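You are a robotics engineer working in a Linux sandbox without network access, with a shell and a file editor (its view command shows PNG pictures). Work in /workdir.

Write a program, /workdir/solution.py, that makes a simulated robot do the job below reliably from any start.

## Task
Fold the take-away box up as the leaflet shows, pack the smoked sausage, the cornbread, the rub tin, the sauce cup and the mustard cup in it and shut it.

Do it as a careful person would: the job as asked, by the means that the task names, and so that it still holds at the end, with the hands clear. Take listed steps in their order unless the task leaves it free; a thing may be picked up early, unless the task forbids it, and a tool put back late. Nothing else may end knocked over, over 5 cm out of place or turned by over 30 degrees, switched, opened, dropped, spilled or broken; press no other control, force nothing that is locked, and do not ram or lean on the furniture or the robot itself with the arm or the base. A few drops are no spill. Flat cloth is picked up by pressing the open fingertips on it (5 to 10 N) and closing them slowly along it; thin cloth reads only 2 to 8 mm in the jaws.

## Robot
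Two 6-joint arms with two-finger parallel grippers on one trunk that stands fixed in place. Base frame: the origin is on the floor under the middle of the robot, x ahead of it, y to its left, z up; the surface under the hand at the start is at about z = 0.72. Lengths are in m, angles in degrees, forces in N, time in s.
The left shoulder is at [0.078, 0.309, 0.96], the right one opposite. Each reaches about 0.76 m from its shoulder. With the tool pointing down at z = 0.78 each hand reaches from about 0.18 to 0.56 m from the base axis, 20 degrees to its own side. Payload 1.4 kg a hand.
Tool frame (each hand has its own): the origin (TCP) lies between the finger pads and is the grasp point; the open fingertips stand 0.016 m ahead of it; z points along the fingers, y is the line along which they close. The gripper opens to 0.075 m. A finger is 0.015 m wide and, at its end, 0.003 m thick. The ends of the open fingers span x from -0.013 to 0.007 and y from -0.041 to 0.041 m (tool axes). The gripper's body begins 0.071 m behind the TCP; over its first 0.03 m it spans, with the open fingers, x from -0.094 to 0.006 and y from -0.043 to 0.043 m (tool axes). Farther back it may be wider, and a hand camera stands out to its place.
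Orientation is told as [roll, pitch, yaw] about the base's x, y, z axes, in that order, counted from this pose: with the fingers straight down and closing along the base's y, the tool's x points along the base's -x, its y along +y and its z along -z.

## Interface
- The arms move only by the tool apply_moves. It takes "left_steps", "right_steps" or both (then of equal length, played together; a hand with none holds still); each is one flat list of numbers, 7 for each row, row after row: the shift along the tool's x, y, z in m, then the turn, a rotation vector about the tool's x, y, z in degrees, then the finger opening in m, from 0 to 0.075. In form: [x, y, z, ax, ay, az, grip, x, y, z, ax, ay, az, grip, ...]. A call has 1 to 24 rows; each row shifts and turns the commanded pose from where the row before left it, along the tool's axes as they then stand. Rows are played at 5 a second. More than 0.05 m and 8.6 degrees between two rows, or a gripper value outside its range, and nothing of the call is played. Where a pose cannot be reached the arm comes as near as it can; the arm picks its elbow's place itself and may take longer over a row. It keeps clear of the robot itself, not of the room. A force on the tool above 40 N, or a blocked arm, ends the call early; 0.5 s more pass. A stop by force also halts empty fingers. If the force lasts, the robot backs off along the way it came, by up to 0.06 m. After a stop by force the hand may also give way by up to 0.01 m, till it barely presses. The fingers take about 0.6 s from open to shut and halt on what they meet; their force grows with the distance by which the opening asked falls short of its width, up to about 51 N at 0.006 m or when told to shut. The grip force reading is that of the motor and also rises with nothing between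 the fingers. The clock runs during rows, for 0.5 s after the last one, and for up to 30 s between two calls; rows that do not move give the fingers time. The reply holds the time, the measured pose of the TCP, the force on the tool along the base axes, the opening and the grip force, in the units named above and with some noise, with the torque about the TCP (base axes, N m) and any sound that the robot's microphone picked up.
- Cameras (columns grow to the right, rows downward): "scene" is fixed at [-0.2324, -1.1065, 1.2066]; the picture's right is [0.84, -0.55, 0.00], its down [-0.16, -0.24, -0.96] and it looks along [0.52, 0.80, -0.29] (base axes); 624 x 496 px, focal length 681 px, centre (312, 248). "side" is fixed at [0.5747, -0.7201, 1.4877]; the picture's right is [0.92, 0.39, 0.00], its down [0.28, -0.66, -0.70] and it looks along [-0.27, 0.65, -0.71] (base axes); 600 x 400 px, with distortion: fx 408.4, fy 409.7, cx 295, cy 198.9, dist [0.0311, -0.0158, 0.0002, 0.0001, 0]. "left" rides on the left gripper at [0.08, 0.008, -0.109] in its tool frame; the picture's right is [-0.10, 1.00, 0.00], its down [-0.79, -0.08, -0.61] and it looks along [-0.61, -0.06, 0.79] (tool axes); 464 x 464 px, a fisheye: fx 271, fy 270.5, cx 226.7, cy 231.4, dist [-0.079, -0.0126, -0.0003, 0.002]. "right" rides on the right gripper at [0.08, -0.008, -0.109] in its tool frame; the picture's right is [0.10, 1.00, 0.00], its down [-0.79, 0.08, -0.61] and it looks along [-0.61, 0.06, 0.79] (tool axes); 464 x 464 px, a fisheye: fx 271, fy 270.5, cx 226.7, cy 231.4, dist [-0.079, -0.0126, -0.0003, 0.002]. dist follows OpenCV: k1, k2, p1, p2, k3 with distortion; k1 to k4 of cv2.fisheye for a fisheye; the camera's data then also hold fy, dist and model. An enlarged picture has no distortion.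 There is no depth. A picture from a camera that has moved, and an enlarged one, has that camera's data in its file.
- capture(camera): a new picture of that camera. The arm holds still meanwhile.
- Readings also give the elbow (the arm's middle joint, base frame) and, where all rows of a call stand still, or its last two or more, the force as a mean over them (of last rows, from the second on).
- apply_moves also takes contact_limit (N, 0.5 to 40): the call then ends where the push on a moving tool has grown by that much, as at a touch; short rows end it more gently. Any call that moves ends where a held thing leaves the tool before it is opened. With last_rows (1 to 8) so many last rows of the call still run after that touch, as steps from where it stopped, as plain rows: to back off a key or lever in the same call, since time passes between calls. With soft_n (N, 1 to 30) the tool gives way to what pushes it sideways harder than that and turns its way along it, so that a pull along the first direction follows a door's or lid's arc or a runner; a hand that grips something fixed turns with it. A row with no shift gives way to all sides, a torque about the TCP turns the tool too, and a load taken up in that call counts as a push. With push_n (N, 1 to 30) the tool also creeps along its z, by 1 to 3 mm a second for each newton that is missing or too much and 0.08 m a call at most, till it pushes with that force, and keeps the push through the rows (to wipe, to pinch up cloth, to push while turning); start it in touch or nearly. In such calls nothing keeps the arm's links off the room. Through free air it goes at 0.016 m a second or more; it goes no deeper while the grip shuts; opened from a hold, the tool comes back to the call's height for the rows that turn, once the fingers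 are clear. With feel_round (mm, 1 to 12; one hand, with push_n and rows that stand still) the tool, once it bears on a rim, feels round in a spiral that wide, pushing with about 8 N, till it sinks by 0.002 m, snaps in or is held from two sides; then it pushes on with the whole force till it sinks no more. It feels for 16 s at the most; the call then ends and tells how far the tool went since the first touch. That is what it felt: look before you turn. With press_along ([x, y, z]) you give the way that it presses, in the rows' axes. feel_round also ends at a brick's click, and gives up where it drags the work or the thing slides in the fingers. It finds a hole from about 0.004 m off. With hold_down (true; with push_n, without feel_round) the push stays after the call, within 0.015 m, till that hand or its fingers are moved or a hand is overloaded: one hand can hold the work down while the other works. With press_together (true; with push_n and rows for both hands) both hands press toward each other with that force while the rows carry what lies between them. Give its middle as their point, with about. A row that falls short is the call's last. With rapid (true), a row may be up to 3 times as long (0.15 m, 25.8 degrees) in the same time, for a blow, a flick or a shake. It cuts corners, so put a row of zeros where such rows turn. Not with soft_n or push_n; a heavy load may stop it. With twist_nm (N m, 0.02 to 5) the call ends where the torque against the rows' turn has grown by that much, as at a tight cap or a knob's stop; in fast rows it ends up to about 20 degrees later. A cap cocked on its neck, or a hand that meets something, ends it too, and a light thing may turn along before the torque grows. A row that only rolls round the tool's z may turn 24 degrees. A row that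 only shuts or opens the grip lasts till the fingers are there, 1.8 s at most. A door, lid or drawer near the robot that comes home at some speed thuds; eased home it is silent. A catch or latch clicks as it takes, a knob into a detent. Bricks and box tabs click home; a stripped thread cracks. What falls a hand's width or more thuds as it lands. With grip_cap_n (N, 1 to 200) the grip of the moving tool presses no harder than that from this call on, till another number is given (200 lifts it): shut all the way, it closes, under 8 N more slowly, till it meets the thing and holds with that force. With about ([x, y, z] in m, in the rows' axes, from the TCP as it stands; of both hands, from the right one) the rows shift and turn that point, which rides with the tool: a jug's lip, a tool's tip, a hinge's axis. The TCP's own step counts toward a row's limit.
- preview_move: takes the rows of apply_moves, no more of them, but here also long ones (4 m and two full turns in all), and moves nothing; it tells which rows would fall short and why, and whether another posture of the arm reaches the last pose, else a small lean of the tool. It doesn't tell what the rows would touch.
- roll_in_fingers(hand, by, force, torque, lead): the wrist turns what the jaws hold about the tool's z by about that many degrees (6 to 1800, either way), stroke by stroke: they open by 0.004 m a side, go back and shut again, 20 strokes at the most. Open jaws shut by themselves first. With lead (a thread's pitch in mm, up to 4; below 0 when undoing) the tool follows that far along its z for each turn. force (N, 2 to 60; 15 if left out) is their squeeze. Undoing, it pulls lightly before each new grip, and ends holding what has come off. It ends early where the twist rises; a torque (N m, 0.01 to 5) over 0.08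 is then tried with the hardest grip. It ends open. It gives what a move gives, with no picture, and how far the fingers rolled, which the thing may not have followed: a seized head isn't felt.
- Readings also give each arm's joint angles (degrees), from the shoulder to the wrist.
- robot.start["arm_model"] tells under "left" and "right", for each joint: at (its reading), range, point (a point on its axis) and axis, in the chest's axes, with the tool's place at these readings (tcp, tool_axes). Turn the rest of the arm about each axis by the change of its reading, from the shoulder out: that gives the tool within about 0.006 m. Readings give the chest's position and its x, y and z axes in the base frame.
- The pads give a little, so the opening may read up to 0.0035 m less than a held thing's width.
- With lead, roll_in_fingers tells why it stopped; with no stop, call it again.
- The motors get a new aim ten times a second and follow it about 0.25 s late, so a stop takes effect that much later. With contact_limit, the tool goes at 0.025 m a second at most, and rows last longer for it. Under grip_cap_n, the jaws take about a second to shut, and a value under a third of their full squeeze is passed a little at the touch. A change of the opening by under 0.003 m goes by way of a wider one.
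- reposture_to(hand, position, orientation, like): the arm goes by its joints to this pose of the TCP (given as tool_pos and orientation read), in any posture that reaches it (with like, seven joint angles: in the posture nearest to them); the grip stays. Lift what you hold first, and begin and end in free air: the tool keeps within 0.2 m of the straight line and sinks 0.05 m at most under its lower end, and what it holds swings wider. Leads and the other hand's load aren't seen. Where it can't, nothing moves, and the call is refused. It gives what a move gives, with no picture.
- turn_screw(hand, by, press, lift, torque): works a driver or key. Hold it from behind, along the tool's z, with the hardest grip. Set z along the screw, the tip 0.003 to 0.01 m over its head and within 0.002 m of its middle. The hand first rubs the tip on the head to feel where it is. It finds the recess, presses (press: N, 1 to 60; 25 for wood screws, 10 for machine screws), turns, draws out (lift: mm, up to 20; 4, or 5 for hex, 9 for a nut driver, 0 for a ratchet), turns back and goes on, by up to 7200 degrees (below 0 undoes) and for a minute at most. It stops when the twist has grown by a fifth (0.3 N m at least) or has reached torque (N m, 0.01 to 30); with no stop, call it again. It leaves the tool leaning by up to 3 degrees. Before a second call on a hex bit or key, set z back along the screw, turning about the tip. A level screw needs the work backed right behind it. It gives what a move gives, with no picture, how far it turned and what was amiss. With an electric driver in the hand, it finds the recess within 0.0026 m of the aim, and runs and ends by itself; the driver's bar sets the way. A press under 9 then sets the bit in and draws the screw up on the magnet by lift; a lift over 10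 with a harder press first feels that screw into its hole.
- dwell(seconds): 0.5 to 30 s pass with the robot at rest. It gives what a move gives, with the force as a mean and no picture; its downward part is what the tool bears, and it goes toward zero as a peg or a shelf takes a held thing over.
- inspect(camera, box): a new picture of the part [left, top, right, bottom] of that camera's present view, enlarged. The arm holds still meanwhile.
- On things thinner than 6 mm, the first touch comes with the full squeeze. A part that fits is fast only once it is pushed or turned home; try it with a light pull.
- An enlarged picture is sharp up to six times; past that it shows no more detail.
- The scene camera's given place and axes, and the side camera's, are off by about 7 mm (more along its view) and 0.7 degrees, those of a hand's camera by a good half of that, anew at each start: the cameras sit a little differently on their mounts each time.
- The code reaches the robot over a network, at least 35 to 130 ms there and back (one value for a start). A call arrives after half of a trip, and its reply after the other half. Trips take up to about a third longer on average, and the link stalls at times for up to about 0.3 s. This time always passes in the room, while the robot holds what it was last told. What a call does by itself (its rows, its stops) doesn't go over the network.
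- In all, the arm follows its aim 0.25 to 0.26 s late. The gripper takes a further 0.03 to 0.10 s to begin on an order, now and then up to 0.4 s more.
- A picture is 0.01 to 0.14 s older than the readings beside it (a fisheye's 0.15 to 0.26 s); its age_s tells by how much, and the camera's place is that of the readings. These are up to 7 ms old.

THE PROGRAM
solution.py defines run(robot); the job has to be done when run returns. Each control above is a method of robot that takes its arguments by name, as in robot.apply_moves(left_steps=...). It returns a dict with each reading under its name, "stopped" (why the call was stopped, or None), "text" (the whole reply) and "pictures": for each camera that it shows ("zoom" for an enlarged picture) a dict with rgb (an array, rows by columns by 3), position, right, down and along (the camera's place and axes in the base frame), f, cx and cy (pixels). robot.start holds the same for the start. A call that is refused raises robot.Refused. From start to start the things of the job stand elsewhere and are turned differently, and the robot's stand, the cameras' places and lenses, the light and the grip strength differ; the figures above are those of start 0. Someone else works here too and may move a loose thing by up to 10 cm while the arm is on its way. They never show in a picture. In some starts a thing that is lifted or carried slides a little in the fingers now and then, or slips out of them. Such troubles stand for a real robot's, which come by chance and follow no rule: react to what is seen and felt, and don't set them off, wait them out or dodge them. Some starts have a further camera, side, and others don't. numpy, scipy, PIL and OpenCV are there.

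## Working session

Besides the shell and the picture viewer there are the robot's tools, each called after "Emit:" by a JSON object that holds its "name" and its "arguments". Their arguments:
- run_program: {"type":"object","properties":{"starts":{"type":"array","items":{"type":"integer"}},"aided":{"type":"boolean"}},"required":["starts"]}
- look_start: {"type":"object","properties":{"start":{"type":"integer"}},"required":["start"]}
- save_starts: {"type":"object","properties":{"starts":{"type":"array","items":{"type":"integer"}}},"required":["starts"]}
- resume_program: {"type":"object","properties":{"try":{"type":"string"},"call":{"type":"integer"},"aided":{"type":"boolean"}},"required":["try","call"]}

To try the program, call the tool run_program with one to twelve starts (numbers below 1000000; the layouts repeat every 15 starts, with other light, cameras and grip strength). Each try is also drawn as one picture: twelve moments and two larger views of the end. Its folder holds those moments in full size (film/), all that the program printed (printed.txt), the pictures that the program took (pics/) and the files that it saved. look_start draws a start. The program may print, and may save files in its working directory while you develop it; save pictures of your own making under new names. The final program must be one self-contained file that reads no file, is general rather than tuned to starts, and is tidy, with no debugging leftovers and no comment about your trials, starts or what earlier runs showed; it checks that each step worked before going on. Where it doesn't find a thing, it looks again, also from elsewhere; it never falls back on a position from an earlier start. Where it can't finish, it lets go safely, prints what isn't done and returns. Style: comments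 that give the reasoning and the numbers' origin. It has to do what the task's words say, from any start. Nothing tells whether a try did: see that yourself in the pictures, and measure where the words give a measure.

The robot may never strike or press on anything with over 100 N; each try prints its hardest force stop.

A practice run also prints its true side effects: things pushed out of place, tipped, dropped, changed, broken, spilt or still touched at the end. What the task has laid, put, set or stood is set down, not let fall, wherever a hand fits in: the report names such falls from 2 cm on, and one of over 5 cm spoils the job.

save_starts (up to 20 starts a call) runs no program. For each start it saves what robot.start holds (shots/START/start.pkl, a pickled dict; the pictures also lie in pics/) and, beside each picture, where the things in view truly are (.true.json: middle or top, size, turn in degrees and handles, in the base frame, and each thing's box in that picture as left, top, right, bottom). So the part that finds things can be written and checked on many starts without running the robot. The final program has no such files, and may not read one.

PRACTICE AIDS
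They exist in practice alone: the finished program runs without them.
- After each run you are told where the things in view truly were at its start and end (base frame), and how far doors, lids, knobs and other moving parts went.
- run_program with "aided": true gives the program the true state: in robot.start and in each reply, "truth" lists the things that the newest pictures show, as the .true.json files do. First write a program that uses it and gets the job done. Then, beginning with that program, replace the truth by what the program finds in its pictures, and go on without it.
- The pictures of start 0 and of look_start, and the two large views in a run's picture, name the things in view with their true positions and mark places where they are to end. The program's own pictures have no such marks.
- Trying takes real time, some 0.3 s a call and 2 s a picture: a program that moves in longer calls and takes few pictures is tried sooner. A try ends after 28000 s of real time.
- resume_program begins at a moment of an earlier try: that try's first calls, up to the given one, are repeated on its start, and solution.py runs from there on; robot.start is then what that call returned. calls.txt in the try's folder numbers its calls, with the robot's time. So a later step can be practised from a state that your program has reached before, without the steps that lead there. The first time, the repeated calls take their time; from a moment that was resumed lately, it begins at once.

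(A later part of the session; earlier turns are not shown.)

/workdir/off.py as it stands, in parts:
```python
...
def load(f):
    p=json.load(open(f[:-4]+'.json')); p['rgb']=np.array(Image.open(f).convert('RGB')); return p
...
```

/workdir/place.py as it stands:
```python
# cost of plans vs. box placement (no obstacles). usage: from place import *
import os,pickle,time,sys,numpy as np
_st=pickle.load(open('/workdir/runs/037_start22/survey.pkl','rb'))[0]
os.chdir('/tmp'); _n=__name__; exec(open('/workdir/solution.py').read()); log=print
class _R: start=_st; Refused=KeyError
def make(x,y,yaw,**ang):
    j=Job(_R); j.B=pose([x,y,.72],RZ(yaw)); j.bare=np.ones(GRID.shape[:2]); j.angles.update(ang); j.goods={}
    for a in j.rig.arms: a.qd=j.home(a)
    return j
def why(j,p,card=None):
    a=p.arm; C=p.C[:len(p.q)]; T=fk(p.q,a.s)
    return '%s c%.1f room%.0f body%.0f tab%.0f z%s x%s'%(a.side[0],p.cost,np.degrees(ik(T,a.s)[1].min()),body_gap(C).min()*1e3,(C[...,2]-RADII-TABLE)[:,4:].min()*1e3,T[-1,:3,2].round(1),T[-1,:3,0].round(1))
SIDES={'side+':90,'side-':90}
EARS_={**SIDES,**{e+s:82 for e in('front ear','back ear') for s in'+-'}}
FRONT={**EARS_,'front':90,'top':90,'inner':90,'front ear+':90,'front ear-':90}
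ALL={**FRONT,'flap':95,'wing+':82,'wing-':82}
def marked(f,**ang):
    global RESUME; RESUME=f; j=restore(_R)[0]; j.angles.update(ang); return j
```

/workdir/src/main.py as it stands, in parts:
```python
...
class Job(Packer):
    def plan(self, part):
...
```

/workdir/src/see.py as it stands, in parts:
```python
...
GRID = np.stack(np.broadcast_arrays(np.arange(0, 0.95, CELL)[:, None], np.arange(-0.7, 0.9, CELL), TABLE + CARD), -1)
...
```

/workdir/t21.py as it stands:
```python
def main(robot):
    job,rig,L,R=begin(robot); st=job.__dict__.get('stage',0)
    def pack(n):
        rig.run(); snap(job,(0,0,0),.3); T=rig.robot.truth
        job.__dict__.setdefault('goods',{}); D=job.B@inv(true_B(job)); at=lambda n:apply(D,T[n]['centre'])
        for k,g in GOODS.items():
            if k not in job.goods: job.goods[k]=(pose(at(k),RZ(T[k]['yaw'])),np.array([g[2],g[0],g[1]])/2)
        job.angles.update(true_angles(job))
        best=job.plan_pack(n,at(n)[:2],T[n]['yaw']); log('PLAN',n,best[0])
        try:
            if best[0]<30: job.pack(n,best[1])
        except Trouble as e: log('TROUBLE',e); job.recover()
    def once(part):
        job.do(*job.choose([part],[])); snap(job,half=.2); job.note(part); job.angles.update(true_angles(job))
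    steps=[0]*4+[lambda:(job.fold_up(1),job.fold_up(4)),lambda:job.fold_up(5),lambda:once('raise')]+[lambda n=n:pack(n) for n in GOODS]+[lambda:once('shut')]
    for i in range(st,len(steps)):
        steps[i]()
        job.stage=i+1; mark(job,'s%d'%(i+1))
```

```bash
cd /workdir && grep -v "^  look" runs/065_start20/log.txt | sed -n '17,200p' | cut -c1-175
```

```text
PLAN flap 1.0 ['r']
STOP stopped in row 4 (right hand): the force on the tool passed its limit at 40 N (the readings are from after the stop); the commanded pose is now the measured one [('right'
TROUBLE a move fell short: stopped in row 4 (right hand): the force on the tool passed its limit at 40 N (the readings are from after the stop); the commanded pose is now the 
366 t740 measure floor |  
367 t740 measure floor |  
PLAN flap 0.8 ['r']
374 t749 closed r -25,357,2/-25,293,5 e 5,-0,1 F 1,1,10 w64 g3 |  | dB -1,3 -1
375 t755 shut P26-26 lean-12 r -20,359,0/-21,295,2 e 5,2,-2 F -2,1,24 w64 g12 |  
376 t758 rolled r -23,343,31/-23,294,3 e 2,-3,-3 F 1,-2,30 w57 g8 | flap=44 
381 t766 measure flap | flap=18 | dB -1,-2 0
384 t770 pinned d19 w64 r -27,353,2/-27,290,4 e 3,-1,0 F -1,1,19 w64 g6 |  
385 t773 rolled to 67 w54 r -27,330,33/-26,294,6 e 3,-1,-1 F 0,0,14 w45 g3 | flap=68 | dB 2,-4 1
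388 t777 measure flap | flap=34 
389 t780 pinned d25 w65 r -20,349,2/-20,283,4 e 10,-2,0 F -1,1,20 w65 g8 |  | dB -0,2 0
390 t782 rolled to 92 w45 r -22,314,28/-20,283,5 e 9,-5,-2 F 2,-1,17 w39 g0 | flap=104 
393 t786 measure flap | flap=50 | dB -2,3 0
394 t789 pinned d33 w67 r -21,340,1/-21,274,4 e 9,-3,0 F -1,0,19 w66 g0 | flap=51 
395 t791 rolled to 101 w46 r -22,304,26/-21,272,4 e 9,-7,-3 F 2,-1,17 w38 g0 | flap=117 
398 t795 measure flap | flap=57 | dB -2,5 0
MARK s5 398
PLAN wing- 1.8 ['r']
405 t806 closed r -144,271,2/-79,272,4 e -0,-0,1 F -1,-0,5 w65 g3 |  
406 t812 shut P21-22 lean12 r -142,271,-1/-78,271,1 e 2,-1,-3 F -2,-2,22 w64 g14 | wing-=1 
407 t815 rolled r -127,272,29/-78,272,2 e 5,0,-4 F -5,2,9 w56 g4 | wing-=44 
412 t822 measure wing- | wing-=17 
416 t828 pinned d20 w64 r -142,270,2/-79,270,2 e -2,-2,-0 F 1,-3,16 w62 g0 |  
417 t830 rolled to 67 w54 r -115,271,30/-78,271,2 e 2,-1,-5 F -4,-0,9 w46 g0 | wing-=61 | dB 3,1 -1
  cheat [-4.  1.]
420 t834 measure wing- | wing-=26 
424 t840 pinned d23 w65 r -140,270,2/-78,271,2 e -2,-1,-0 F 4,-2,16 w62 g0 | wing-=-0 | dB 1,-2 1
425 t843 rolled to 80 w50 r -108,271,28/-76,270,3 e 2,-2,-4 F -2,0,10 w41 g0 | wing-=12 
428 t847 measure wing- |  
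430 t851 pinned d19 w64 r -139,270,-0/-77,271,1 e 2,-2,-2 F -1,-1,18 w62 g5 | wing-=13 
431 t853 rolled to 60 w55 r -117,272,31/-78,271,3 e 3,-1,-4 F -4,-1,11 w48 g0 | wing-=61 | dB 2,-1 -1
434 t857 measure wing- | wing-=26 
438 t863 pinned d23 w65 r -139,272,1/-75,272,2 e -0,-0,-1 F -0,-1,17 w64 g3 | wing-=23 
439 t865 rolled to 80 w50 r -109,273,27/-75,272,2 e 2,1,-5 F -4,0,10 w42 g2 | wing-=66 | dB 4,-3 -2
  cheat [-4.  6.]
442 t869 measure wing- | wing-=32 
443 t872 pinned d25 w65 r -136,272,1/-72,271,2 e 1,-0,-1 F 3,0,18 w64 g0 | wing-=-0 | dB 3,-5 -1
444 t875 rolled to 91 w45 r -102,271,24/-72,270,2 e 3,-1,-5 F -2,-1,14 w36 g0 | wing-=13 
445 t877 closed to 148 w13 r -83,272,10/-73,271,2 e -1,-1,-3 F -1,-0,15 w13 g0 |  
  cheat [-1.  5.]
448 t881 measure wing- |  
452 t887 pinned d19 w64 r -141,272,0/-78,272,2 e 0,-0,-1 F -1,-3,17 w63 g0 | wing-=14 
453 t890 rolled to 62 w55 r -117,271,31/-79,270,3 e 2,-1,-4 F -4,-0,10 w47 g0 | wing-=59 | dB 2,-0 -1
  cheat [-3.  2.]
456 t893 measure wing- | wing-=23 
460 t899 pinned d22 w64 r -139,270,1/-77,270,2 e -0,-2,-1 F 2,-0,17 w62 g0 | wing-=-0 | dB 1,-2 0
461 t902 rolled to 75 w52 r -112,271,29/-77,269,3 e 2,-2,-4 F -3,-1,11 w43 g0 | wing-=13 
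464 t905 measure wing- |  
467 t911 pinned d19 w64 r -141,271,1/-79,271,2 e -0,-1,-1 F 0,-3,16 w63 g0 | wing-=15 | dB 1,-2 -1
468 t913 rolled to 62 w55 r -119,271,33/-79,270,3 e 1,-1,-3 F -3,-1,12 w50 g0 | wing-=22 | dB 2,-1 -1
  cheat [-3.  6.]
471 t917 measure wing- |  
PLAN wing- 0.2 ['r']
478 t926 pinned d21 w64 r -137,243,-0/-74,243,1 e 2,1,-2 F 1,-1,16 w63 g0 | wing-=17 | dB 2,-3 -1
479 t928 rolled to 74 w52 r -108,244,26/-71,244,1 e 7,2,-6 F -1,-1,15 w45 g0 | wing-=54 backE+=91 | dB 8,-2 -1
482 t932 measure wing- | wing-=22 
486 t938 pinned d21 w64 r -134,243,-1/-71,243,1 e 5,1,-3 F -0,-0,16 w63 g2 |  
487 t940 rolled to 74 w52 r -107,241,27/-71,241,1 e 8,-1,-6 F -1,-2,14 w44 g0 |  | dB 8,-2 -2
490 t944 measure wing- |  
493 t950 pinned d22 w64 r -134,243,-2/-70,243,-0 e 6,1,-3 F -0,-2,15 w64 g0 |  
494 t953 rolled to 75 w51 r -107,242,26/-71,241,1 e 7,-1,-6 F -1,-1,13 w44 g0 |  | dB 8,-2 -2
497 t956 measure wing- |  
501 t962 pinned d22 w64 r -133,244,-2/-70,244,-0 e 6,2,-3 F 1,-2,15 w63 g0 |  | dB 2,-1 -1
502 t965 rolled to 75 w51 r -109,242,27/-72,242,1 e 6,-0,-6 F -2,-1,12 w45 g0 | wing-=48 | dB 8,-2 -1
  cheat [-8.  6.]
505 t969 measure wing- | wing-=25 
508 t974 pinned d22 w65 r -132,243,-2/-69,243,0 e 7,1,-3 F 1,-1,15 w63 g0 | wing-=23 
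509 t976 rolled to 78 w51 r -108,241,27/-72,241,1 e 5,-1,-5 F -1,-1,14 w44 g0 | wing-=66 | dB 7,-2 -2
512 t980 measure wing- | wing-=28 
516 t986 pinned d23 w65 r -129,244,-3/-66,244,0 e 8,2,-4 F -0,-0,14 w63 g0 | wing-=19 | dB 5,-6 -1
517 t988 rolled to 83 w49 r -107,242,27/-72,241,2 e 4,-1,-5 F -1,-0,13 w43 g0 | wing-=52 | dB 5,-2 -2
  cheat [-6. 13.]
520 t992 measure wing- | wing-=28 
524 t998 pinned d23 w65 r -133,243,-1/-70,243,1 e 5,1,-2 F 2,0,13 w63 g0 | wing-=26 
TROUBLE a move fell short: right hand out of reach, approached as far as the arm can: row 8 (row 8: the arm would meet the robot's body; short by 0.005 m and 4.0 degrees)
  cheat [-7. 10.]
530 t1005 measure floor | wing-=28 | dB 11,-4 -3
531 t1005 measure floor |  
PLAN wing- 115.9 ['r']
PLACE 0.4 [0.527 0.046] 133.0
540 t1029 slid r -283,-74,34 e 1,1,-2 F -1,-0,0 w2 g51 |  | dB -193,-93 -14 z2 t1
  cheat [ 4. -2.]
PLAN wing+ 0.3 ['r']
550 t1042 closed r 77,213,3/145,213,-0 e -0,1,-0 F 1,0,8 w67 g6 |  
551 t1048 shut P26-26 lean0 r 80,217,-2/145,218,-5 e 1,4,-4 F 2,-3,32 w66 g9 |  
552 t1051 rolled r 80,214,-0/132,214,28 e -1,1,-3 F -2,-0,29 w60 g8 | wing+=46 
557 t1058 measure wing+ | wing+=19 
561 t1065 pinned d21 w64 r 77,213,3/142,213,1 e 1,1,-0 F 5,2,19 w65 g0 |  
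562 t1067 rolled to 70 w53 r 80,215,3/117,214,31 e 1,2,-3 F 1,2,15 w46 g3 | wing+=77 | dB -2,-1 1
  cheat [ 4. -1.]
565 t1071 measure wing+ | wing+=36 | dB -1,-1 0
566 t1074 pinned d27 w66 r 68,215,3/131,216,0 e -3,4,-1 F 2,0,19 w63 g0 | wing+=38 
567 t1076 rolled to 100 w41 r 70,216,3/98,215,23 e -2,4,-4 F 0,2,16 w35 g0 | wing+=109 
568 t1078 closed to 150 w13 r 76,216,3/87,216,11 e 6,4,-2 F 1,2,16 w13 g2 | wing+=139 
571 t1082 measure wing+ | wing+=70 
572 t1085 pinned d44 w67 r 48,215,3/114,215,-0 e -5,3,-1 F 1,-1,20 w66 g0 |  
573 t1088 rolled to 106 w51 r 50,216,3/84,215,28 e -6,4,-4 F -0,2,16 w43 g0 | wing+=123 
574 t1090 closed to 170 w8 r 62,216,6 e 5,4,-2 F 2,2,17 w11 g0 | wing+=167 
575 t1096 held r 64,216,5 e 8,4,-2 F 2,-0,15 w9 g9 |  
578 t1099 measure wing+ | wing+=97 
PLAN wing- 0.5 ['r']
585 t1108 pinned d23 w65 r -137,243,0/-74,243,2 e 1,1,-2 F -1,1,18 w63 g0 | wing-=21 | dB 5,-5 0
586 t1111 rolled to 82 w49 r -114,243,29/-79,243,3 e -3,1,-3 F -2,-1,15 w44 g4 | wing-=73 
589 t1115 measure wing- | wing-=34 | dB 3,-1 -1
590 t1118 pinned d26 w65 r -129,244,-1/-65,244,2 e 7,2,-2 F -1,1,18 w64 g0 |  
591 t1120 rolled to 95 w43 r -98,243,24/-69,244,3 e 5,2,-4 F 0,-0,18 w36 g0 | wing-=104 flap=56 
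592 t1122 closed to 149 w13 r -85,243,12/-74,243,3 e -3,1,-1 F 1,1,18 w14 g2 | wing-=130 
595 t1125 measure wing- | wing-=64 
596 t1129 pinned d43 w69 r -112,249,-1/-43,249,3 e 11,7,-2 F 0,0,19 w69 g4 | wing-=54 | dB 6,-10 -2
597 t1132 rolled to 101 w53 r -82,248,29/-45,249,3 e 11,6,-4 F 3,2,19 w46 g0 | wing-=111 
598 t1134 closed to 170 w8 r -65,247,12/-54,247,4 e -2,5,1 F 1,1,17 w13 g0 | wing-=156 backE-=89 | dB -2,1 0
599 t1140 held r -60,247,7 e -3,5,-0 F 2,2,17 w10 g22 | wing-=159 
602 t1143 measure wing- | wing-=93 
603 t1146 pinned d44 w61 r -104,246,-1/-45,246,2 e 9,4,-2 F -0,1,17 w59 g0 |  
604 t1148 rolled to 123 w37 r -72,245,22/-47,246,3 e 9,3,-3 F 2,2,18 w31 g0 | wing-=146 
605 t1150 closed to 170 w8 r -56,246,6 e 0,4,-1 F 0,-0,16 w8 g0 | wing-=171 
606 t1156 held r -55,245,6 e 1,3,-2 F 1,1,18 w8 g0 |  
609 t1160 measure wing- | wing-=101 
MARK s6 609
PLAN raise 93.9 ['l', 'r']
PLACE 80.3 [0.558 0.054] 129.0
618 t1178 slid l 80,-10,36 e 2,-0,-1 F 1,0,0 w2 g50 |  | dB -22,-6 -2
PLAN raise 80.8 ['l', 'r']
PLACE 91.8 [0.566 0.054] 136.0
olution.py", line 1835, in main
    steps[i]()
    ~~~~~~~~^^
  File "solution.py", line 1833, in <lambda>
    steps=[0]*4+[lambda:(job.fold_up(1),job.fold_up(4)),lambda:job.fold_up(5),lambda:once('raise')]+[lambda n=n:pack(n) for n in GOODS]+[lambda:once('shut')]
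                                                                                     ~~~~^^^^^^^^^
  File "solution.py", line 1832, in once
    job.do(*job.choose([part],[])); snap(job,half=.2); job.note(part); job.angles.update(true_angles(job))
            ~~~~~~~~~~^^^^^^^^^^^
  File "solution.py", line 1665, in choose
    raise Trouble('no way is found to fold the ' + part)
<run_path>.Trouble: no way is found to fold the raise
```

```bash
cd /workdir
cat > tmp/p18.py <<'E'
import sys; sys.path.insert(0,'/workdir')
from place import *
A={**FRONT,'back ear+':92,'back ear-':92}; Z={**A,'flap':56,'wing+':98,'wing-':98}
PARTS={'side+':{},'side-':{},'front ear+':SIDES,'front ear-':SIDES,'back ear+':SIDES,'back ear-':SIDES,'edge':EARS_,'front':{**EARS_,'inner':11},'flap':A,'wing+':{**A,'flap':56},'wing-':{**A,'flap':56},'raise':Z,'shut':{**Z,'back':42}}
X=np.arange(.34,.59,.04); Y=np.arange(-.16,.25,.05); W=np.arange(120,241,15)
out={}
for part in sys.argv[2:]:
    t=time.time(); c=np.zeros((len(X),len(Y),len(W)))
    for i,x in enumerate(X):
      for k,y in enumerate(Y):
        for l,w in enumerate(W):
            j=make(x,y,w,**PARTS[part]); j.rough=True; j.bare=np.clip(GRID[...,0]-.24,0,1); c[i,k,l]=min(j.plan(part)[0],99)
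    out[part]=c; print(part,time.time()-t,flush=True)
pickle.dump((X,Y,W,out),open('/workdir/tmp/map%s.pkl'%sys.argv[1],'wb'))
E
export OMP_NUM_THREADS=1 OPENBLAS_NUM_THREADS=1; (timeout 280 python3 tmp/p18.py a flap wing+ wing- raise shut edge front > tmp/a.txt 2>&1 &) ; timeout 280 python3 tmp/p18.py b side+ side- "front ear+" "front ear-" "back ear+" "back ear-"; sleep 5; cat tmp/a.txt
```

```text
side+ 156.05868411064148
side- 46.22858119010925
front ear+ 24.70371127128601
front ear- 14.720170259475708
back ear+ 24.175935745239258
flap 8.44019365310669
wing+ 7.7608256340026855
wing- 6.685379981994629
raise 14.260559797286987
shut 10.303699254989624
edge 10.933204650878906
front 36.97131061553955
```

```bash
cd /workdir && cat src/cam.py src/see.py off.py
```

```text
# ---------------------------------------------------------------- pictures

# The hand cameras' nominal mounts, and the silhouette of a finger as they see it (tool axes, y from the pad outward).
MOUNTS = {s: pose([0.08, -0.0077 * s, -0.1096], RZ(-5.58 * s) @ RY(-37.73) @ RZ(90)) for s in (1, -1)}
FINGER = np.array([[-.0381, 0, -.03], [-.0066, 0, .016], [.0066, 0, .016], [.0066, .0027, .016], [.007, .00716, -.0113], [.007, .02117, -.045]])


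class View:
    """A hand camera's fisheye picture, with the camera's pose T."""

    def __init__(self, picture, T):
        self.T, self.k = T, np.array([1, *picture['dist']])[::-1]
        self.f, self.c = np.array([picture['f'], picture['fy']]), np.array([picture['cx'], picture['cy']])
        self.rgb = np.asarray(picture['rgb'], np.float32) + 1
        red, green, blue = cv2.split(cv2.GaussianBlur(self.rgb, (0, 0), 0.7))
        # Blue over red is blind to shade: about 0.55 on the wood, 0.06 more on the card, 0.9 or more on greys and whites.
        self.pale, self.light = blue / red, np.log(self.rgb.mean(-1))
        warm = (self.pale < 0.78) & (self.pale > 0.36) & (red > 45) & (green > 0.68 * red) & (green < red)
        self.warm = cv2.erode(cv2.morphologyEx(np.uint8(warm), cv2.MORPH_CLOSE, np.ones((3, 3))), np.ones((4, 4))).astype(np.float32)

    def pix(self, X):
        d = (X - self.T[:3, 3]) @ self.T[:3, :3]
        r = norm(d[..., :2]) + 1e-12
        t = np.arctan2(r, d[..., 2])
        return d[..., :2] * (t * np.polyval(self.k, np.minimum(t, 1.25) ** 2) / r)[..., None] * self.f + self.c

    def ray(self, uv):
        m = (uv - self.c) / self.f
        t = r = norm(m) + 1e-12
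        for _ in range(12):
            t = r / np.polyval(self.k, np.minimum(t, 1.25) ** 2)
        return np.concatenate([m * (np.sin(t) / r)[..., None], np.cos(t)[..., None]], -1) @ self.T[:3, :3].T

    def hit(self, uv, z):
        d = self.ray(uv)
        return self.T[:3, 3] + d * (z - self.T[2, 3]) / np.minimum(d[..., 2:], -1e-3)

    def sample(self, X, *images):
        uv = np.float32(self.pix(X)).reshape(len(X), -1, 2)
        return [cv2.remap(image, uv[..., 0], uv[..., 1], cv2.INTER_LINEAR).reshape(X.shape[:-1] + image.shape[2:]) for image in images]


def moved(T, d):
    return pose(T[:3, 3] + d[:3], rv(d[3:]) @ T[:3, :3])


def offset(T, U):
    return np.r_[U[:3, 3] - T[:3, 3], logm(U[:3, :3] @ T[:3, :3].T)]


def slope(f, x, h=1e-6):
    y = f(x)
    return np.array([f(x + h * e) - y for e in np.eye(len(x))]).T / h


def pieces(a, b, length, trim=0.0):
    """A line cut into short pieces: their middles and spans."""
    a, b = np.asarray(a, float), np.asarray(b, float)
    a, b = a + trim * unit(b - a), b - trim * unit(b - a)
    n = max(1, round(norm(b - a) / length))
    return [(a + (b - a) * (i + 0.5) / n, (b - a) / n) for i in range(n)]


def align(view, middles, spans, across, respond, reaches, prior):
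    """Moves the view till model lines lie on what `respond` finds beside them, searching less and less far.
    prior is the covariance of the view's shift and turn; returns the one after, and which pieces fit."""
    start, d, information = view.T, np.zeros(6), np.linalg.inv(prior)
    for reach in reaches:
        o = np.arange(-reach - 0.006, reach + 0.0061, 0.0004)
        X = middles[:, None, None] + o[:, None, None] * across[:, None, None] + np.linspace(-0.5, 0.5, 7)[:, None] * spans[:, None, None]
        response = respond(X) * (np.abs(o) <= reach)
        k = (response * np.exp(-0.5 * (o / reach) ** 2)).argmax(1)
        found = response[np.arange(len(k)), k] > 1
        seen = middles + o[k, None] * across - view.T[:3, 3]
        rays = seen @ view.T[:3, :3]
        sigma = 0.00015 + 0.0012 * norm(seen)

        def miss(d):
            T = moved(start, d)
            return found * (unit(np.cross(spans, rays @ T[:3, :3].T)) * (middles - T[:3, 3])).sum(1) / sigma

        for _ in range(6):
            r, J = miss(d), slope(miss, d)
            w = 1 / (1 + (r / np.maximum(1.5, reach / 3 / sigma)) ** 2)
            H = information + J.T @ (w[:, None] * J)
            d = d - np.linalg.solve(H, information @ d + J.T @ (w * r))
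        view.T = moved(start, d)
    return np.linalg.inv(H), found & (np.abs(miss(d)) < 2)


def find_mount(picture, s, width):
    """Where the camera sits on the hand, from the open fingers against the bright table."""
    view = View(picture, MOUNTS[s])
    line = [p for a, b in zip(FINGER, FINGER[1:]) for p in pieces(a, b, 0.009, 0.1 * norm(b - a))]
    middles, spans = np.moveaxis(line, 1, 0)
    middles += [0, width / 2, 0]
    middles, spans = np.r_[middles, middles * [1, -1, 1]], np.r_[spans, spans * [-1, 1, -1]]

    def respond(X):
        red = view.sample(X, view.rgb[..., 0])[0].mean(-1)
        return smooth(red, 1.2, order=1) * (smooth(red, 1.2) < 175) / 6

    across = unit(np.cross(spans, middles - view.T[:3, 3]))
    good = align(view, middles, spans, across, respond, (0.012, 0.008, 0.004, 0.002, 0.001), np.diag([0.004] * 3 + [0.005] * 3) ** 2)[1]
    return view.T, good.mean()


# ---------------------------------------------------------------- seeing the box

def outline():
    """Short pieces of the panels' edges: panel, middle, span (card to its left), and whether on the panel's crease."""
    marks = []
    for name, (_, _, _, corners) in PANELS.items():
        corners = np.c_[corners, np.full(len(corners), CARD / 2)]
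        if np.cross(corners[1] - corners[0], corners[2] - corners[1])[2] < 0:
            corners = corners[::-1]
        for a, b in zip(corners, np.roll(corners, -1, 0)):
            creases = [n for n, (parent, point, out, _) in PANELS.items() if parent and name in (n, parent)
                       and max(abs(np.dot(p[:2] - point, out)) for p in (a, b)) < 1e-4]
            if norm(b - a) > 0.012 and creases in ([], [name]):
                marks += [(name, m, s, bool(creases)) for m, s in pieces(a, b, 0.018, 0.003)]
    return [np.array(column) for column in zip(*marks)]


MARK_PANEL, MARK_MIDDLE, MARK_SPAN, MARK_CREASE = outline()


def first_card(eye, X, places):
    """How far along the rays from the eye to the points X (at 1) they first meet a panel; 9 where none."""
    first = np.full(X.shape[:-1], 9.0)
    for name, T in places.items():
        e, d = apply(inv(T), eye), (X - eye) @ T[:3, :3]
        t = (CARD / 2 - e[2]) / (d[..., 2] + 1e-12)
        corners = np.array(PANELS[name][3])
        u, v = np.roll(corners, -1, 0) - corners, (e[:2] + t[..., None] * d[..., :2])[..., None, :] - corners
        side = u[:, 0] * v[..., 1] - u[:, 1] * v[..., 0]
        first = np.where(((side > 0).all(-1) | (side < 0).all(-1)) & (t > 0), np.minimum(first, t), first)
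    return first


def marks_seen(eye, angles, panels):
    """The marks of these panels that show from the eye (box frame): edges against the table, and flat creases."""
    places = unfold(angles)
    flat = MARK_CREASE & np.array([abs(angles.get(name, 0)) < 4 for name in MARK_PANEL])
    # The two creases of the front wall's top run together, and the slots and tabs blur the lines beside them.
    blurred = np.isin(MARK_PANEL, ['front', 'inner']) & (np.abs(np.abs(MARK_MIDDLE[:, 0]) - 0.055) < 0.025) & (angles.get('front', 0) < 45)
    use = np.isin(MARK_PANEL, panels) & ~blurred & ~(flat & np.isin(MARK_PANEL, ['top', 'inner']))
    T, flat = np.array([places[name] for name in MARK_PANEL])[use], flat[use]
    middles, spans, normals = apply(T, MARK_MIDDLE[use]), mul(T[:, :3, :3], MARK_SPAN[use]), T[:, :3, 2]
    outward = unit(np.cross(spans, normals))
    across = unit(np.cross(spans, middles - eye))
    across = np.where(flat[:, None], outward, across * np.sign((across * outward).sum(1))[:, None])
    # A cut face looks as brown as the wood, so the paleness ends with the face that is turned to the eye.
    middles = middles + CARD / 2 * normals * np.sign(((eye - middles) * normals).sum(1))[:, None]
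    inner, outer, beyond = first_card(eye, middles + np.multiply.outer([-0.005, 0.004, 0.008], across), places)
    keep = np.where(flat, np.minimum(inner, outer) > 0.97, (inner < 9) & (inner > 0.9) & (np.minimum(outer, beyond) == 9))
    return middles[keep], spans[keep], across[keep], flat[keep]


def match_box(view, angles, panels, prior, reaches):
    """Aligns a view, posed in the box's frame, to the box."""
    middles, spans, across, crease = marks_seen(view.T[:3, 3], angles, panels)
    if len(middles) < 8 or (view.sample(middles[:, None], view.warm)[0] > 0.5).sum() < 8:
        return prior, 0, 0
    shown = view.sample(middles[:, None] + np.multiply.outer(across, [-reaches[0], 0, reaches[0]]).swapaxes(1, 2), view.warm)[0].max(1) > 0.5
    middles, spans, across, crease = middles[shown], spans[shown], across[shown], crease[shown]

    def respond(X):
        pale, light, warm = (a.mean(-1) for a in view.sample(X, view.pale, view.light, view.warm))
        # A crease is a faint dark line 5 mm wide; anything much darker is a slit or a shadow.
        ridge = smooth(light, 4.5, order=2) * 20 / 0.005
        response = np.where(crease[:, None], ridge * (ridge < 16), -smooth(pale, 3.5, order=1) * 8.8 / 0.014)
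        return response * (smooth(warm, 5) > 0.97)

    after, good = align(view, middles, spans, across, respond, reaches, prior)
    visible = view.sample(middles[:, None] + np.multiply.outer(across, [-0.004, 0.004]).swapaxes(1, 2), view.warm)[0].min(1) > 0.9
    return after, good.sum(), good.sum() / max(visible.sum(), 1)


CELL = 0.005
GRID = np.stack(np.broadcast_arrays(np.arange(0, 0.95, CELL)[:, None], np.arange(-0.7, 0.9, CELL), TABLE + CARD), -1)


def best_places(maps, points, weights, yaws):
    """For each turn of a pattern of points, its best place on the table: (score, [x, y, turn]). weights(R) gives
    one weight for each point and map."""
    found = []
    for yaw in yaws:
        cells = np.rint(points @ RZ(yaw)[:2, :2].T / CELL).astype(int)
        n, score = np.abs(cells).max(), 0
        for image, weight in zip(maps, weights(RZ(yaw))):
            kernel = np.zeros((2 * n + 1, 2 * n + 1), np.float32)
            np.add.at(kernel, tuple(cells.T + n), weight)
            score = score + cv2.filter2D(image, -1, kernel, borderType=cv2.BORDER_CONSTANT)
        found.append((score.max(), np.r_[GRID.reshape(-1, 3)[score.argmax(), :2], rad(yaw)]))
    return found


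def spot_blank(view):
    """Likely poses of the flat blank, best first: where its outline runs along a rise in paleness, seen from above."""
    pale, warm = view.sample(GRID, view.pale, view.warm)
    valid = cv2.erode(np.float32(warm > 0.99), np.ones((3, 3)))
    rise = [cv2.GaussianBlur(np.clip(g, -0.02, 0.02) * valid, (0, 0), 1.6) for g in np.gradient(pale)]
    middles, spans, _, crease = marks_seen(10 * UP, {}, list(PANELS))
    found = best_places(rise, middles[~crease, :2], lambda R: (np.cross(UP, spans[~crease]) @ R.T).T, range(0, 360, 3))
    peaks = [f for i, f in enumerate(found) if f[0] >= max(found[(i + j) % len(found)][0] for j in range(-3, 4))]
    return [place for _, place in sorted(peaks, key=lambda f: -f[0])[:3]]


def map_table(views):
    """The leaflet and the two boards as cuboids, and for each cell of GRID how far inside the bare table it lies."""
    wood = white = 0
    for view in views:
        bright = view.rgb.min(-1) > 0.8 * np.median(view.rgb[..., 0][view.warm > 0]) if view.warm.any() else False
        sheet = cv2.morphologyEx(np.uint8(bright & (view.pale > 0.8)), cv2.MORPH_CLOSE, np.ones((5, 5)))
        # What is printed on the leaflet or lies on a board belongs to it.
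        for rim in cv2.findContours(sheet, cv2.RETR_EXTERNAL, cv2.CHAIN_APPROX_SIMPLE)[0]:
            if cv2.contourArea(rim) < 30000:
                cv2.fillPoly(sheet, [rim], 1)
        a, b = view.sample(GRID, view.warm * (1 - sheet), np.float32(sheet))
        wood, white = wood + a, white + b
    things = []
    evidence = np.clip(white - wood, -2, 2)
    # The leaflet, 0.42 m wide, leans back by 27 degrees from its foot and is 0.29 m long; the boards are 0.1 by 0.25 m.
    for low, high, yaws, lean, half in (((0, -.21), (.04, .21), range(-60, 101, 2), 27, (.05, .215, .145)),
                                        *[((-.05, -.12), (.05, .12), range(0, 180, 3), 0, (.052, .127, .018))] * 2):
        points = np.stack(np.meshgrid(*[np.arange(a - (0.0575 if lean else 0.0175), b + 0.02, CELL) for a, b in zip(low, high)]), -1).reshape(-1, 2)
        inside = ((points > low) & (points < high)).all(1)
        weight = np.where(inside, 1.0, -0.7 * (points[:, 0] < 0.04 if lean else 1))
        score, place = max(best_places([evidence], points, lambda R: [weight], yaws), key=lambda f: f[0])
        if score > 0.3 * inside.sum():
            foot = box_pose(place)
            things.append((foot @ pose([0, 0, 0], RY(lean)) @ pose([half[0] * bool(lean), 0, half[2]]), np.array(half)))
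            local = apply(inv(foot), GRID)
            covered = (local[..., 0] > -0.01) if lean else (np.abs(local[..., :2]) < np.add(high, 0.01)).all(-1)
            evidence = np.where(covered & (np.abs(local[..., 1]) < 0.21 + local[..., 0] * bool(lean)), 0, evidence).astype(np.float32)
    bare = cv2.morphologyEx(np.uint8(wood > 0.9), cv2.MORPH_OPEN, np.ones((7, 7)))
    return things, (cv2.distanceTransform(bare, cv2.DIST_L2, 5) - cv2.distanceTransform(1 - bare, cv2.DIST_L2, 5)) * CELL


def box_pose(b):
    return pose([b[0], b[1], TABLE], turn(2, b[2]))


class Sight:
    """A Kalman filter over what the pictures tell: each arm's joint offsets, and the box's place and turn."""

    def __init__(self, arms):
        self.arms, self.mounts = arms, dict(MOUNTS)
        self.x = np.zeros(15)
        self.P = np.diag(np.r_[np.tile(rad([1.2, 1.2, 1.2, 1.5, 1.5, 2.5]), 2), 0.05, 0.05, 0.15] ** 2)

    def joints(self, arm):
        return np.arange(6) + 6 * self.arms.index(arm)

    def camera(self, arm, qs, x=None):
        return fk(qs + (self.x if x is None else x)[self.joints(arm)], arm.s) @ self.mounts[arm.s]

    def loosen(self, shift, degrees):
        self.P[12:, 12:] += np.diag([shift, shift, rad(degrees)]) ** 2

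    def weigh(self, arm, qs, picture, angles, panels, reaches, x=None):
        """What a picture makes of the state: (marks that fit, their share of those in view, new state, new covariance)."""
        x0 = self.x if x is None else x
        own = self.joints(arm)
        P = self.P.copy()
        # Play in the gears and sag leave about 0.1 degrees a joint unexplained, partly changing with the posture.
        P[own, own] += rad(0.12) ** 2
        relative = lambda x: inv(box_pose(x[12:])) @ self.camera(arm, qs, x)
        view = View(picture, relative(x0))
        J = slope(lambda x: offset(view.T, relative(x)), x0)
        noise = J[:, own] @ J[:, own].T * rad(0.1) ** 2 + np.diag([0.0004] * 3 + [0.0015] * 3) ** 2
        S = J @ P @ J.T + noise
        after, count, share = match_box(view, angles, panels, S, reaches)
        x = x0
        for _ in range(3):
            J = slope(lambda x: offset(view.T, relative(x)), x)
            K = P @ J.T @ np.linalg.inv(J @ P @ J.T + noise)
            x = x0 + K @ (J @ (x - x0) - offset(view.T, relative(x)))
        return count, share, x, P - K @ (J @ P @ J.T + noise - after) @ K.T
import json, glob, pickle, sys, time
from PIL import Image
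for _f in ('kin','arm','box','plan','cam','see'): exec(open('/workdir/src/%s.py'%_f).read())
np.set_printoptions(precision=4, suppress=True, linewidth=200)
def load(f):
    p=json.load(open(f[:-4]+'.json')); p['rgb']=np.array(Image.open(f).convert('RGB')); return p
from mont import mont
def log(*a): print(*a)
def looks(d):
    out=[]; f=open(glob.glob('/workdir/runs/%s*/looks.pkl'%d)[0],'rb')
    while True:
        try: out.append(pickle.load(f))
        except EOFError: return out
class A_:
    def __init__(s,side): s.side=side; s.s=1 if side=='right' else -1
ARMS=(A_('left'),A_('right'))
def sight(l):
    S=Sight(ARMS); S.x,S.P,S.mounts=l['x0'],l['P0'].copy(),l['mounts']; return S,ARMS[l['side']=='right']
def flat(angles):
    P=unfold(angles); return [n for n in PANELS if P[n][2,2]>.9999 and abs(P[n][2,3])<1e-3]
def draw(l,x=None,angles=None,z=1.3):
    S,a=sight(l); x=l['x'] if x is None else x; angles=l['angles'] if angles is None else angles
    v=View(l['pic'],inv(box_pose(x[12:]))@S.camera(a,l['qs'],x)); im=np.float32(l['pic']['rgb']); m=np.median(im[v.warm>0],0) if v.warm.any() else 128
    im=cv2.resize(np.uint8(np.clip((im-m)*2.2+[170,150,125],0,255)),None,fx=z,fy=z)
    for n,T in unfold(angles).items():
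        k=MARK_PANEL==n
        for uv in v.pix(apply(T,MARK_MIDDLE[k])): cv2.circle(im,tuple(np.int32((uv+.5)*z)),1,(255,0,0) if n in flat(angles) else (0,0,255),-1)
    return im[:int(350*z)]
```

```bash
cd /workdir && python3 - <<'E'
import pickle,numpy as np
X,Y,W,o=pickle.load(open('tmp/mapa.pkl','rb'))
def show(name,c,ws):
    print(name,' rows x=',X.round(2),'cols y=',Y.round(2))
    print('   '+' | '.join(('yaw%d'%W[l]).ljust(9) for l in ws))
    for i in range(len(X)): print('   '+' | '.join(''.join('#' if v<1.5 else '+' if v<3 else '-' if v<12 else '.' for v in c[i,:,l]) for l in ws))
ws=range(len(W))
for k in o: show(k,o[k],ws)
show('flap+wings',np.max([o[k] for k in('flap','wing+','wing-')],0),ws)
show('raise+shut',np.max([o[k] for k in('raise','shut')],0),ws)
E
```

```text
flap  rows x= [0.34 0.38 0.42 0.46 0.5  0.54 0.58] cols y= [-0.16 -0.11 -0.06 -0.01  0.04  0.09  0.14  0.19  0.24]
   yaw120    | yaw135    | yaw150    | yaw165    | yaw180    | yaw195    | yaw210    | yaw225    | yaw240   
   ......... | ......... | ......... | --......- | #######.- | ######### | -#######- | ......... | .........
   ......... | ......... | ......... | ##-.....+ | #######-- | ######### | .-+###+.. | ......... | .........
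   ......... | ......... | -......++ | #####..-# | #######-- | +#######. | ......... | ......... | .........
   ......... | ......... | ##-...-## | #####++-+ | ########. | .+####-.. | ......... | ......... | .........
   ......... | ......### | ###....## | #####++.. | #######.. | ......... | ......... | ......... | .........
   ....----- | -....+### | ####+-.+# | #####--.. | .###++... | ......... | ......... | ......... | .........
   ....+#### | #-....### | ###+--..# | #####.... | ......... | ......... | ......... | ......... | .........
wing+  rows x= [0.34 0.38 0.42 0.46 0.5  0.54 0.58] cols y= [-0.16 -0.11 -0.06 -0.01  0.04  0.09  0.14  0.19  0.24]
   yaw120    | yaw135    | yaw150    | yaw165    | yaw180    | yaw195    | yaw210    | yaw225    | yaw240   
   ......... | ......... | ......... | ......... | ......... | .......## | +-.....+# | +--.....+ | #........
   ......... | ......... | ......... | ......... | .......-- | ........- | -........ | .-....... | .........
   ......... | ......... | ......... | ......--- | .......++ | -........ | ......... | ......... | .........
   ......... | ......... | ......--- | .....#### | ......--. | ......... | ......... | ......... | .........
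   ......... | ...-++++. | ....####+ | .....+#+- | ......... | ......... | ......... | ......... | .........
   .#####-.. | .-######- | ...###### | ....--++. | ......... | ......... | ......... | ......... | .........
   ######+.. | .-######. | ..-#####+ | ....--... | ......... | ......... | ......... | ......... | .........
wing-  rows x= [0.34 0.38 0.42 0.46 0.5  0.54 0.58] cols y= [-0.16 -0.11 -0.06 -0.01  0.04  0.09  0.14  0.19  0.24]
   yaw120    | yaw135    | yaw150    | yaw165    | yaw180    | yaw195    | yaw210    | yaw225    | yaw240   
   ......... | ......... | ......... | .######## | ...-++--. | ......... | ......... | ......... | .........
   ......... | ......... | +-+++++## | ..#+##### | ......... | ......... | ......... | ......... | .........
   ......... | ..--...-- | #+####### | ..++--++- | ......... | ......... | ......... | ......... | .........
   --......- | ######### | ++####### | ...---... | ......... | ......... | ......... | ......... | .........
   ########+ | ######### | -+-#####+ | ......... | ......... | ......... | ......... | ......... | .........
   ######### | +######## | ..----+-. | ......... | ......... | ......... | ......... | ......... | .........
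   ########- | -#######- | ......... | ......... | ......... | ......... | ......... | ......... | .........
raise  rows x= [0.34 0.38 0.42 0.46 0.5  0.54 0.58] cols y= [-0.16 -0.11 -0.06 -0.01  0.04  0.09  0.14  0.19  0.24]
   yaw120    | yaw135    | yaw150    | yaw165    | yaw180    | yaw195    | yaw210    | yaw225    | yaw240   
   ......... | ......... | ......... | +........ | ++-...... | ######++. | ########+ | ..####### | .........
   ......... | ......... | ......... | +........ | #+++..... | ######++. | ########+ | ....##### | .........
   ......... | ......... | ......... | +........ | +###++... | ######++. | .#######. | ......... | .........
   ......... | ......... | ......... | +-....... | +++#++... | ######+.. | ..#####+. | ......... | .........
   ......... | ......... | ......... | ++++..... | ##++++... | ++####+.. | ....+##.. | ......... | .........
   ......... | ......... | ......... | ++++..... | ####+.... | .+++#+... | ......... | ......... | .........
   ......... | ......... | ......... | +++...... | ###++.... | ..+##-... | ......... | ......... | .........
shut  rows x= [0.34 0.38 0.42 0.46 0.5  0.54 0.58] cols y= [-0.16 -0.11 -0.06 -0.01  0.04  0.09  0.14  0.19  0.24]
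   yaw120    | yaw135    | yaw150    | yaw165    | yaw180    | yaw195    | yaw210    | yaw225    | yaw240   
   ......... | ......... | ......... | ++-...... | +++-..... | ++++-.... | +++++.... | ++++--... | -----....
   ......... | ......... | --....... | ++-...... | +++-..... | ++++-.... | +++++--.. | ++++++--. | ------...
   ......... | ......... | -........ | ++-...... | +++-..... | ++++-.... | +++++-... | -++----.. | .--......
   ......... | ......... | -........ | +-....... | ++--..... | +++--.... | +++++-... | -----.... | .........
   ......... | ......... | ......... | --....... | ++-...... | +++-..... | ------... | ......... | .........
   ......... | ......... | ......... | -........ | +-....... | ----..... | .---..... | ......... | .........
   ......... | ......... | ......... | ......... | --....... | ---...... | ......... | ......... | .........
edge  rows x= [0.34 0.38 0.42 0.46 0.5  0.54 0.58] cols y= [-0.16 -0.11 -0.06 -0.01  0.04  0.09  0.14  0.19  0.24]
   yaw120    | yaw135    | yaw150    | yaw165    | yaw180    | yaw195    | yaw210    | yaw225    | yaw240   
   ......... | ..--++-.. | .-+++++++ | .++++++++ | ....----- | ......... | ......... | ......... | .........
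   ......... | ......... | ..--+++-. | .++++++++ | .-+-+++++ | -.-...--- | ......... | ......... | .........
   ......... | ......... | ...----.. | ..+++++++ | ..-++++++ | -..---+++ | +-......+ | ---...... | ----.....
   ......... | ......... | ......... | ...------ | ...++++++ | ..-++++++ | --..-.+++ | ++-....-- | +++-.....
   ......... | ......... | ......... | ......... | ....++--- | ...--++++ | -....-+++ | +-....-.+ | +++-.....
   ......... | ......... | ......... | ......... | ......... | .....-++- | .....---+ | +-......+ | -+.......
   ......... | ......... | ......... | ......... | ......... | .......-. | ........+ | .......-- | .........
front  rows x= [0.34 0.38 0.42 0.46 0.5  0.54 0.58] cols y= [-0.16 -0.11 -0.06 -0.01  0.04  0.09  0.14  0.19  0.24]
   yaw120    | yaw135    | yaw150    | yaw165    | yaw180    | yaw195    | yaw210    | yaw225    | yaw240   
   ######### | ######### | ######### | ######### | ######### | --------- | -........ | ......... | .........
   .#######+ | ######### | ######### | ######### | ######### | ######### | #+------- | ......... | .........
   ......... | ########- | ########- | ########+ | ########+ | ########- | ########- | ##++----. | .........
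   ......... | .######.. | ########- | ########- | ########- | ########- | #######+. | #######-. | ######+-.
   ......... | ......... | ######+-. | #######-. | #######-. | #######-. | +######-. | .#####-.. | #######..
   ......... | ......... | .+###+-.. | ######+.. | ######-.. | +#####-.. | .####+-.. | ..###-... | .+###+#..
   ......... | ......... | ......... | .###+--.. | .####-... | .####-... | ..##--... | ...#-.... | ...---...
flap+wings  rows x= [0.34 0.38 0.42 0.46 0.5  0.54 0.58] cols y= [-0.16 -0.11 -0.06 -0.01  0.04  0.09  0.14  0.19  0.24]
   yaw120    | yaw135    | yaw150    | yaw165    | yaw180    | yaw195    | yaw210    | yaw225    | yaw240   
   ......... | ......... | ......... | ......... | ......... | ......... | ......... | ......... | .........
   ......... | ......... | ......... | ......... | ......... | ......... | ......... | ......... | .........
   ......... | ......... | ......... | .......-- | ......... | ......... | ......... | ......... | .........
   ......... | ......... | ......--- | .....-... | ......... | ......... | ......... | ......... | .........
   ......... | ......++. | .......#+ | ......... | ......... | ......... | ......... | ......... | .........
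   ....---.. | .....+##- | ...---.-. | ......... | ......... | ......... | ......... | ......... | .........
   ....+#+.. | .-....##. | ......... | ......... | ......... | ......... | ......... | ......... | .........
raise+shut  rows x= [0.34 0.38 0.42 0.46 0.5  0.54 0.58] cols y= [-0.16 -0.11 -0.06 -0.01  0.04  0.09  0.14  0.19  0.24]
   yaw120    | yaw135    | yaw150    | yaw165    | yaw180    | yaw195    | yaw210    | yaw225    | yaw240   
   ......... | ......... | ......... | +........ | ++-...... | ++++-.... | +++++.... | ..++--... | .........
   ......... | ......... | ......... | +........ | +++-..... | ++++-.... | +++++--.. | ....++--. | .........
   ......... | ......... | ......... | +........ | +++-..... | ++++-.... | .++++-... | ......... | .........
   ......... | ......... | ......... | +-....... | ++--..... | +++--.... | ..+++-... | ......... | .........
   ......... | ......... | ......... | --....... | ++-...... | +++-..... | ....--... | ......... | .........
   ......... | ......... | ......... | -........ | +-....... | .---..... | ......... | ......... | .........
   ......... | ......... | ......... | ......... | --....... | ..-...... | ......... | ......... | .........
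```

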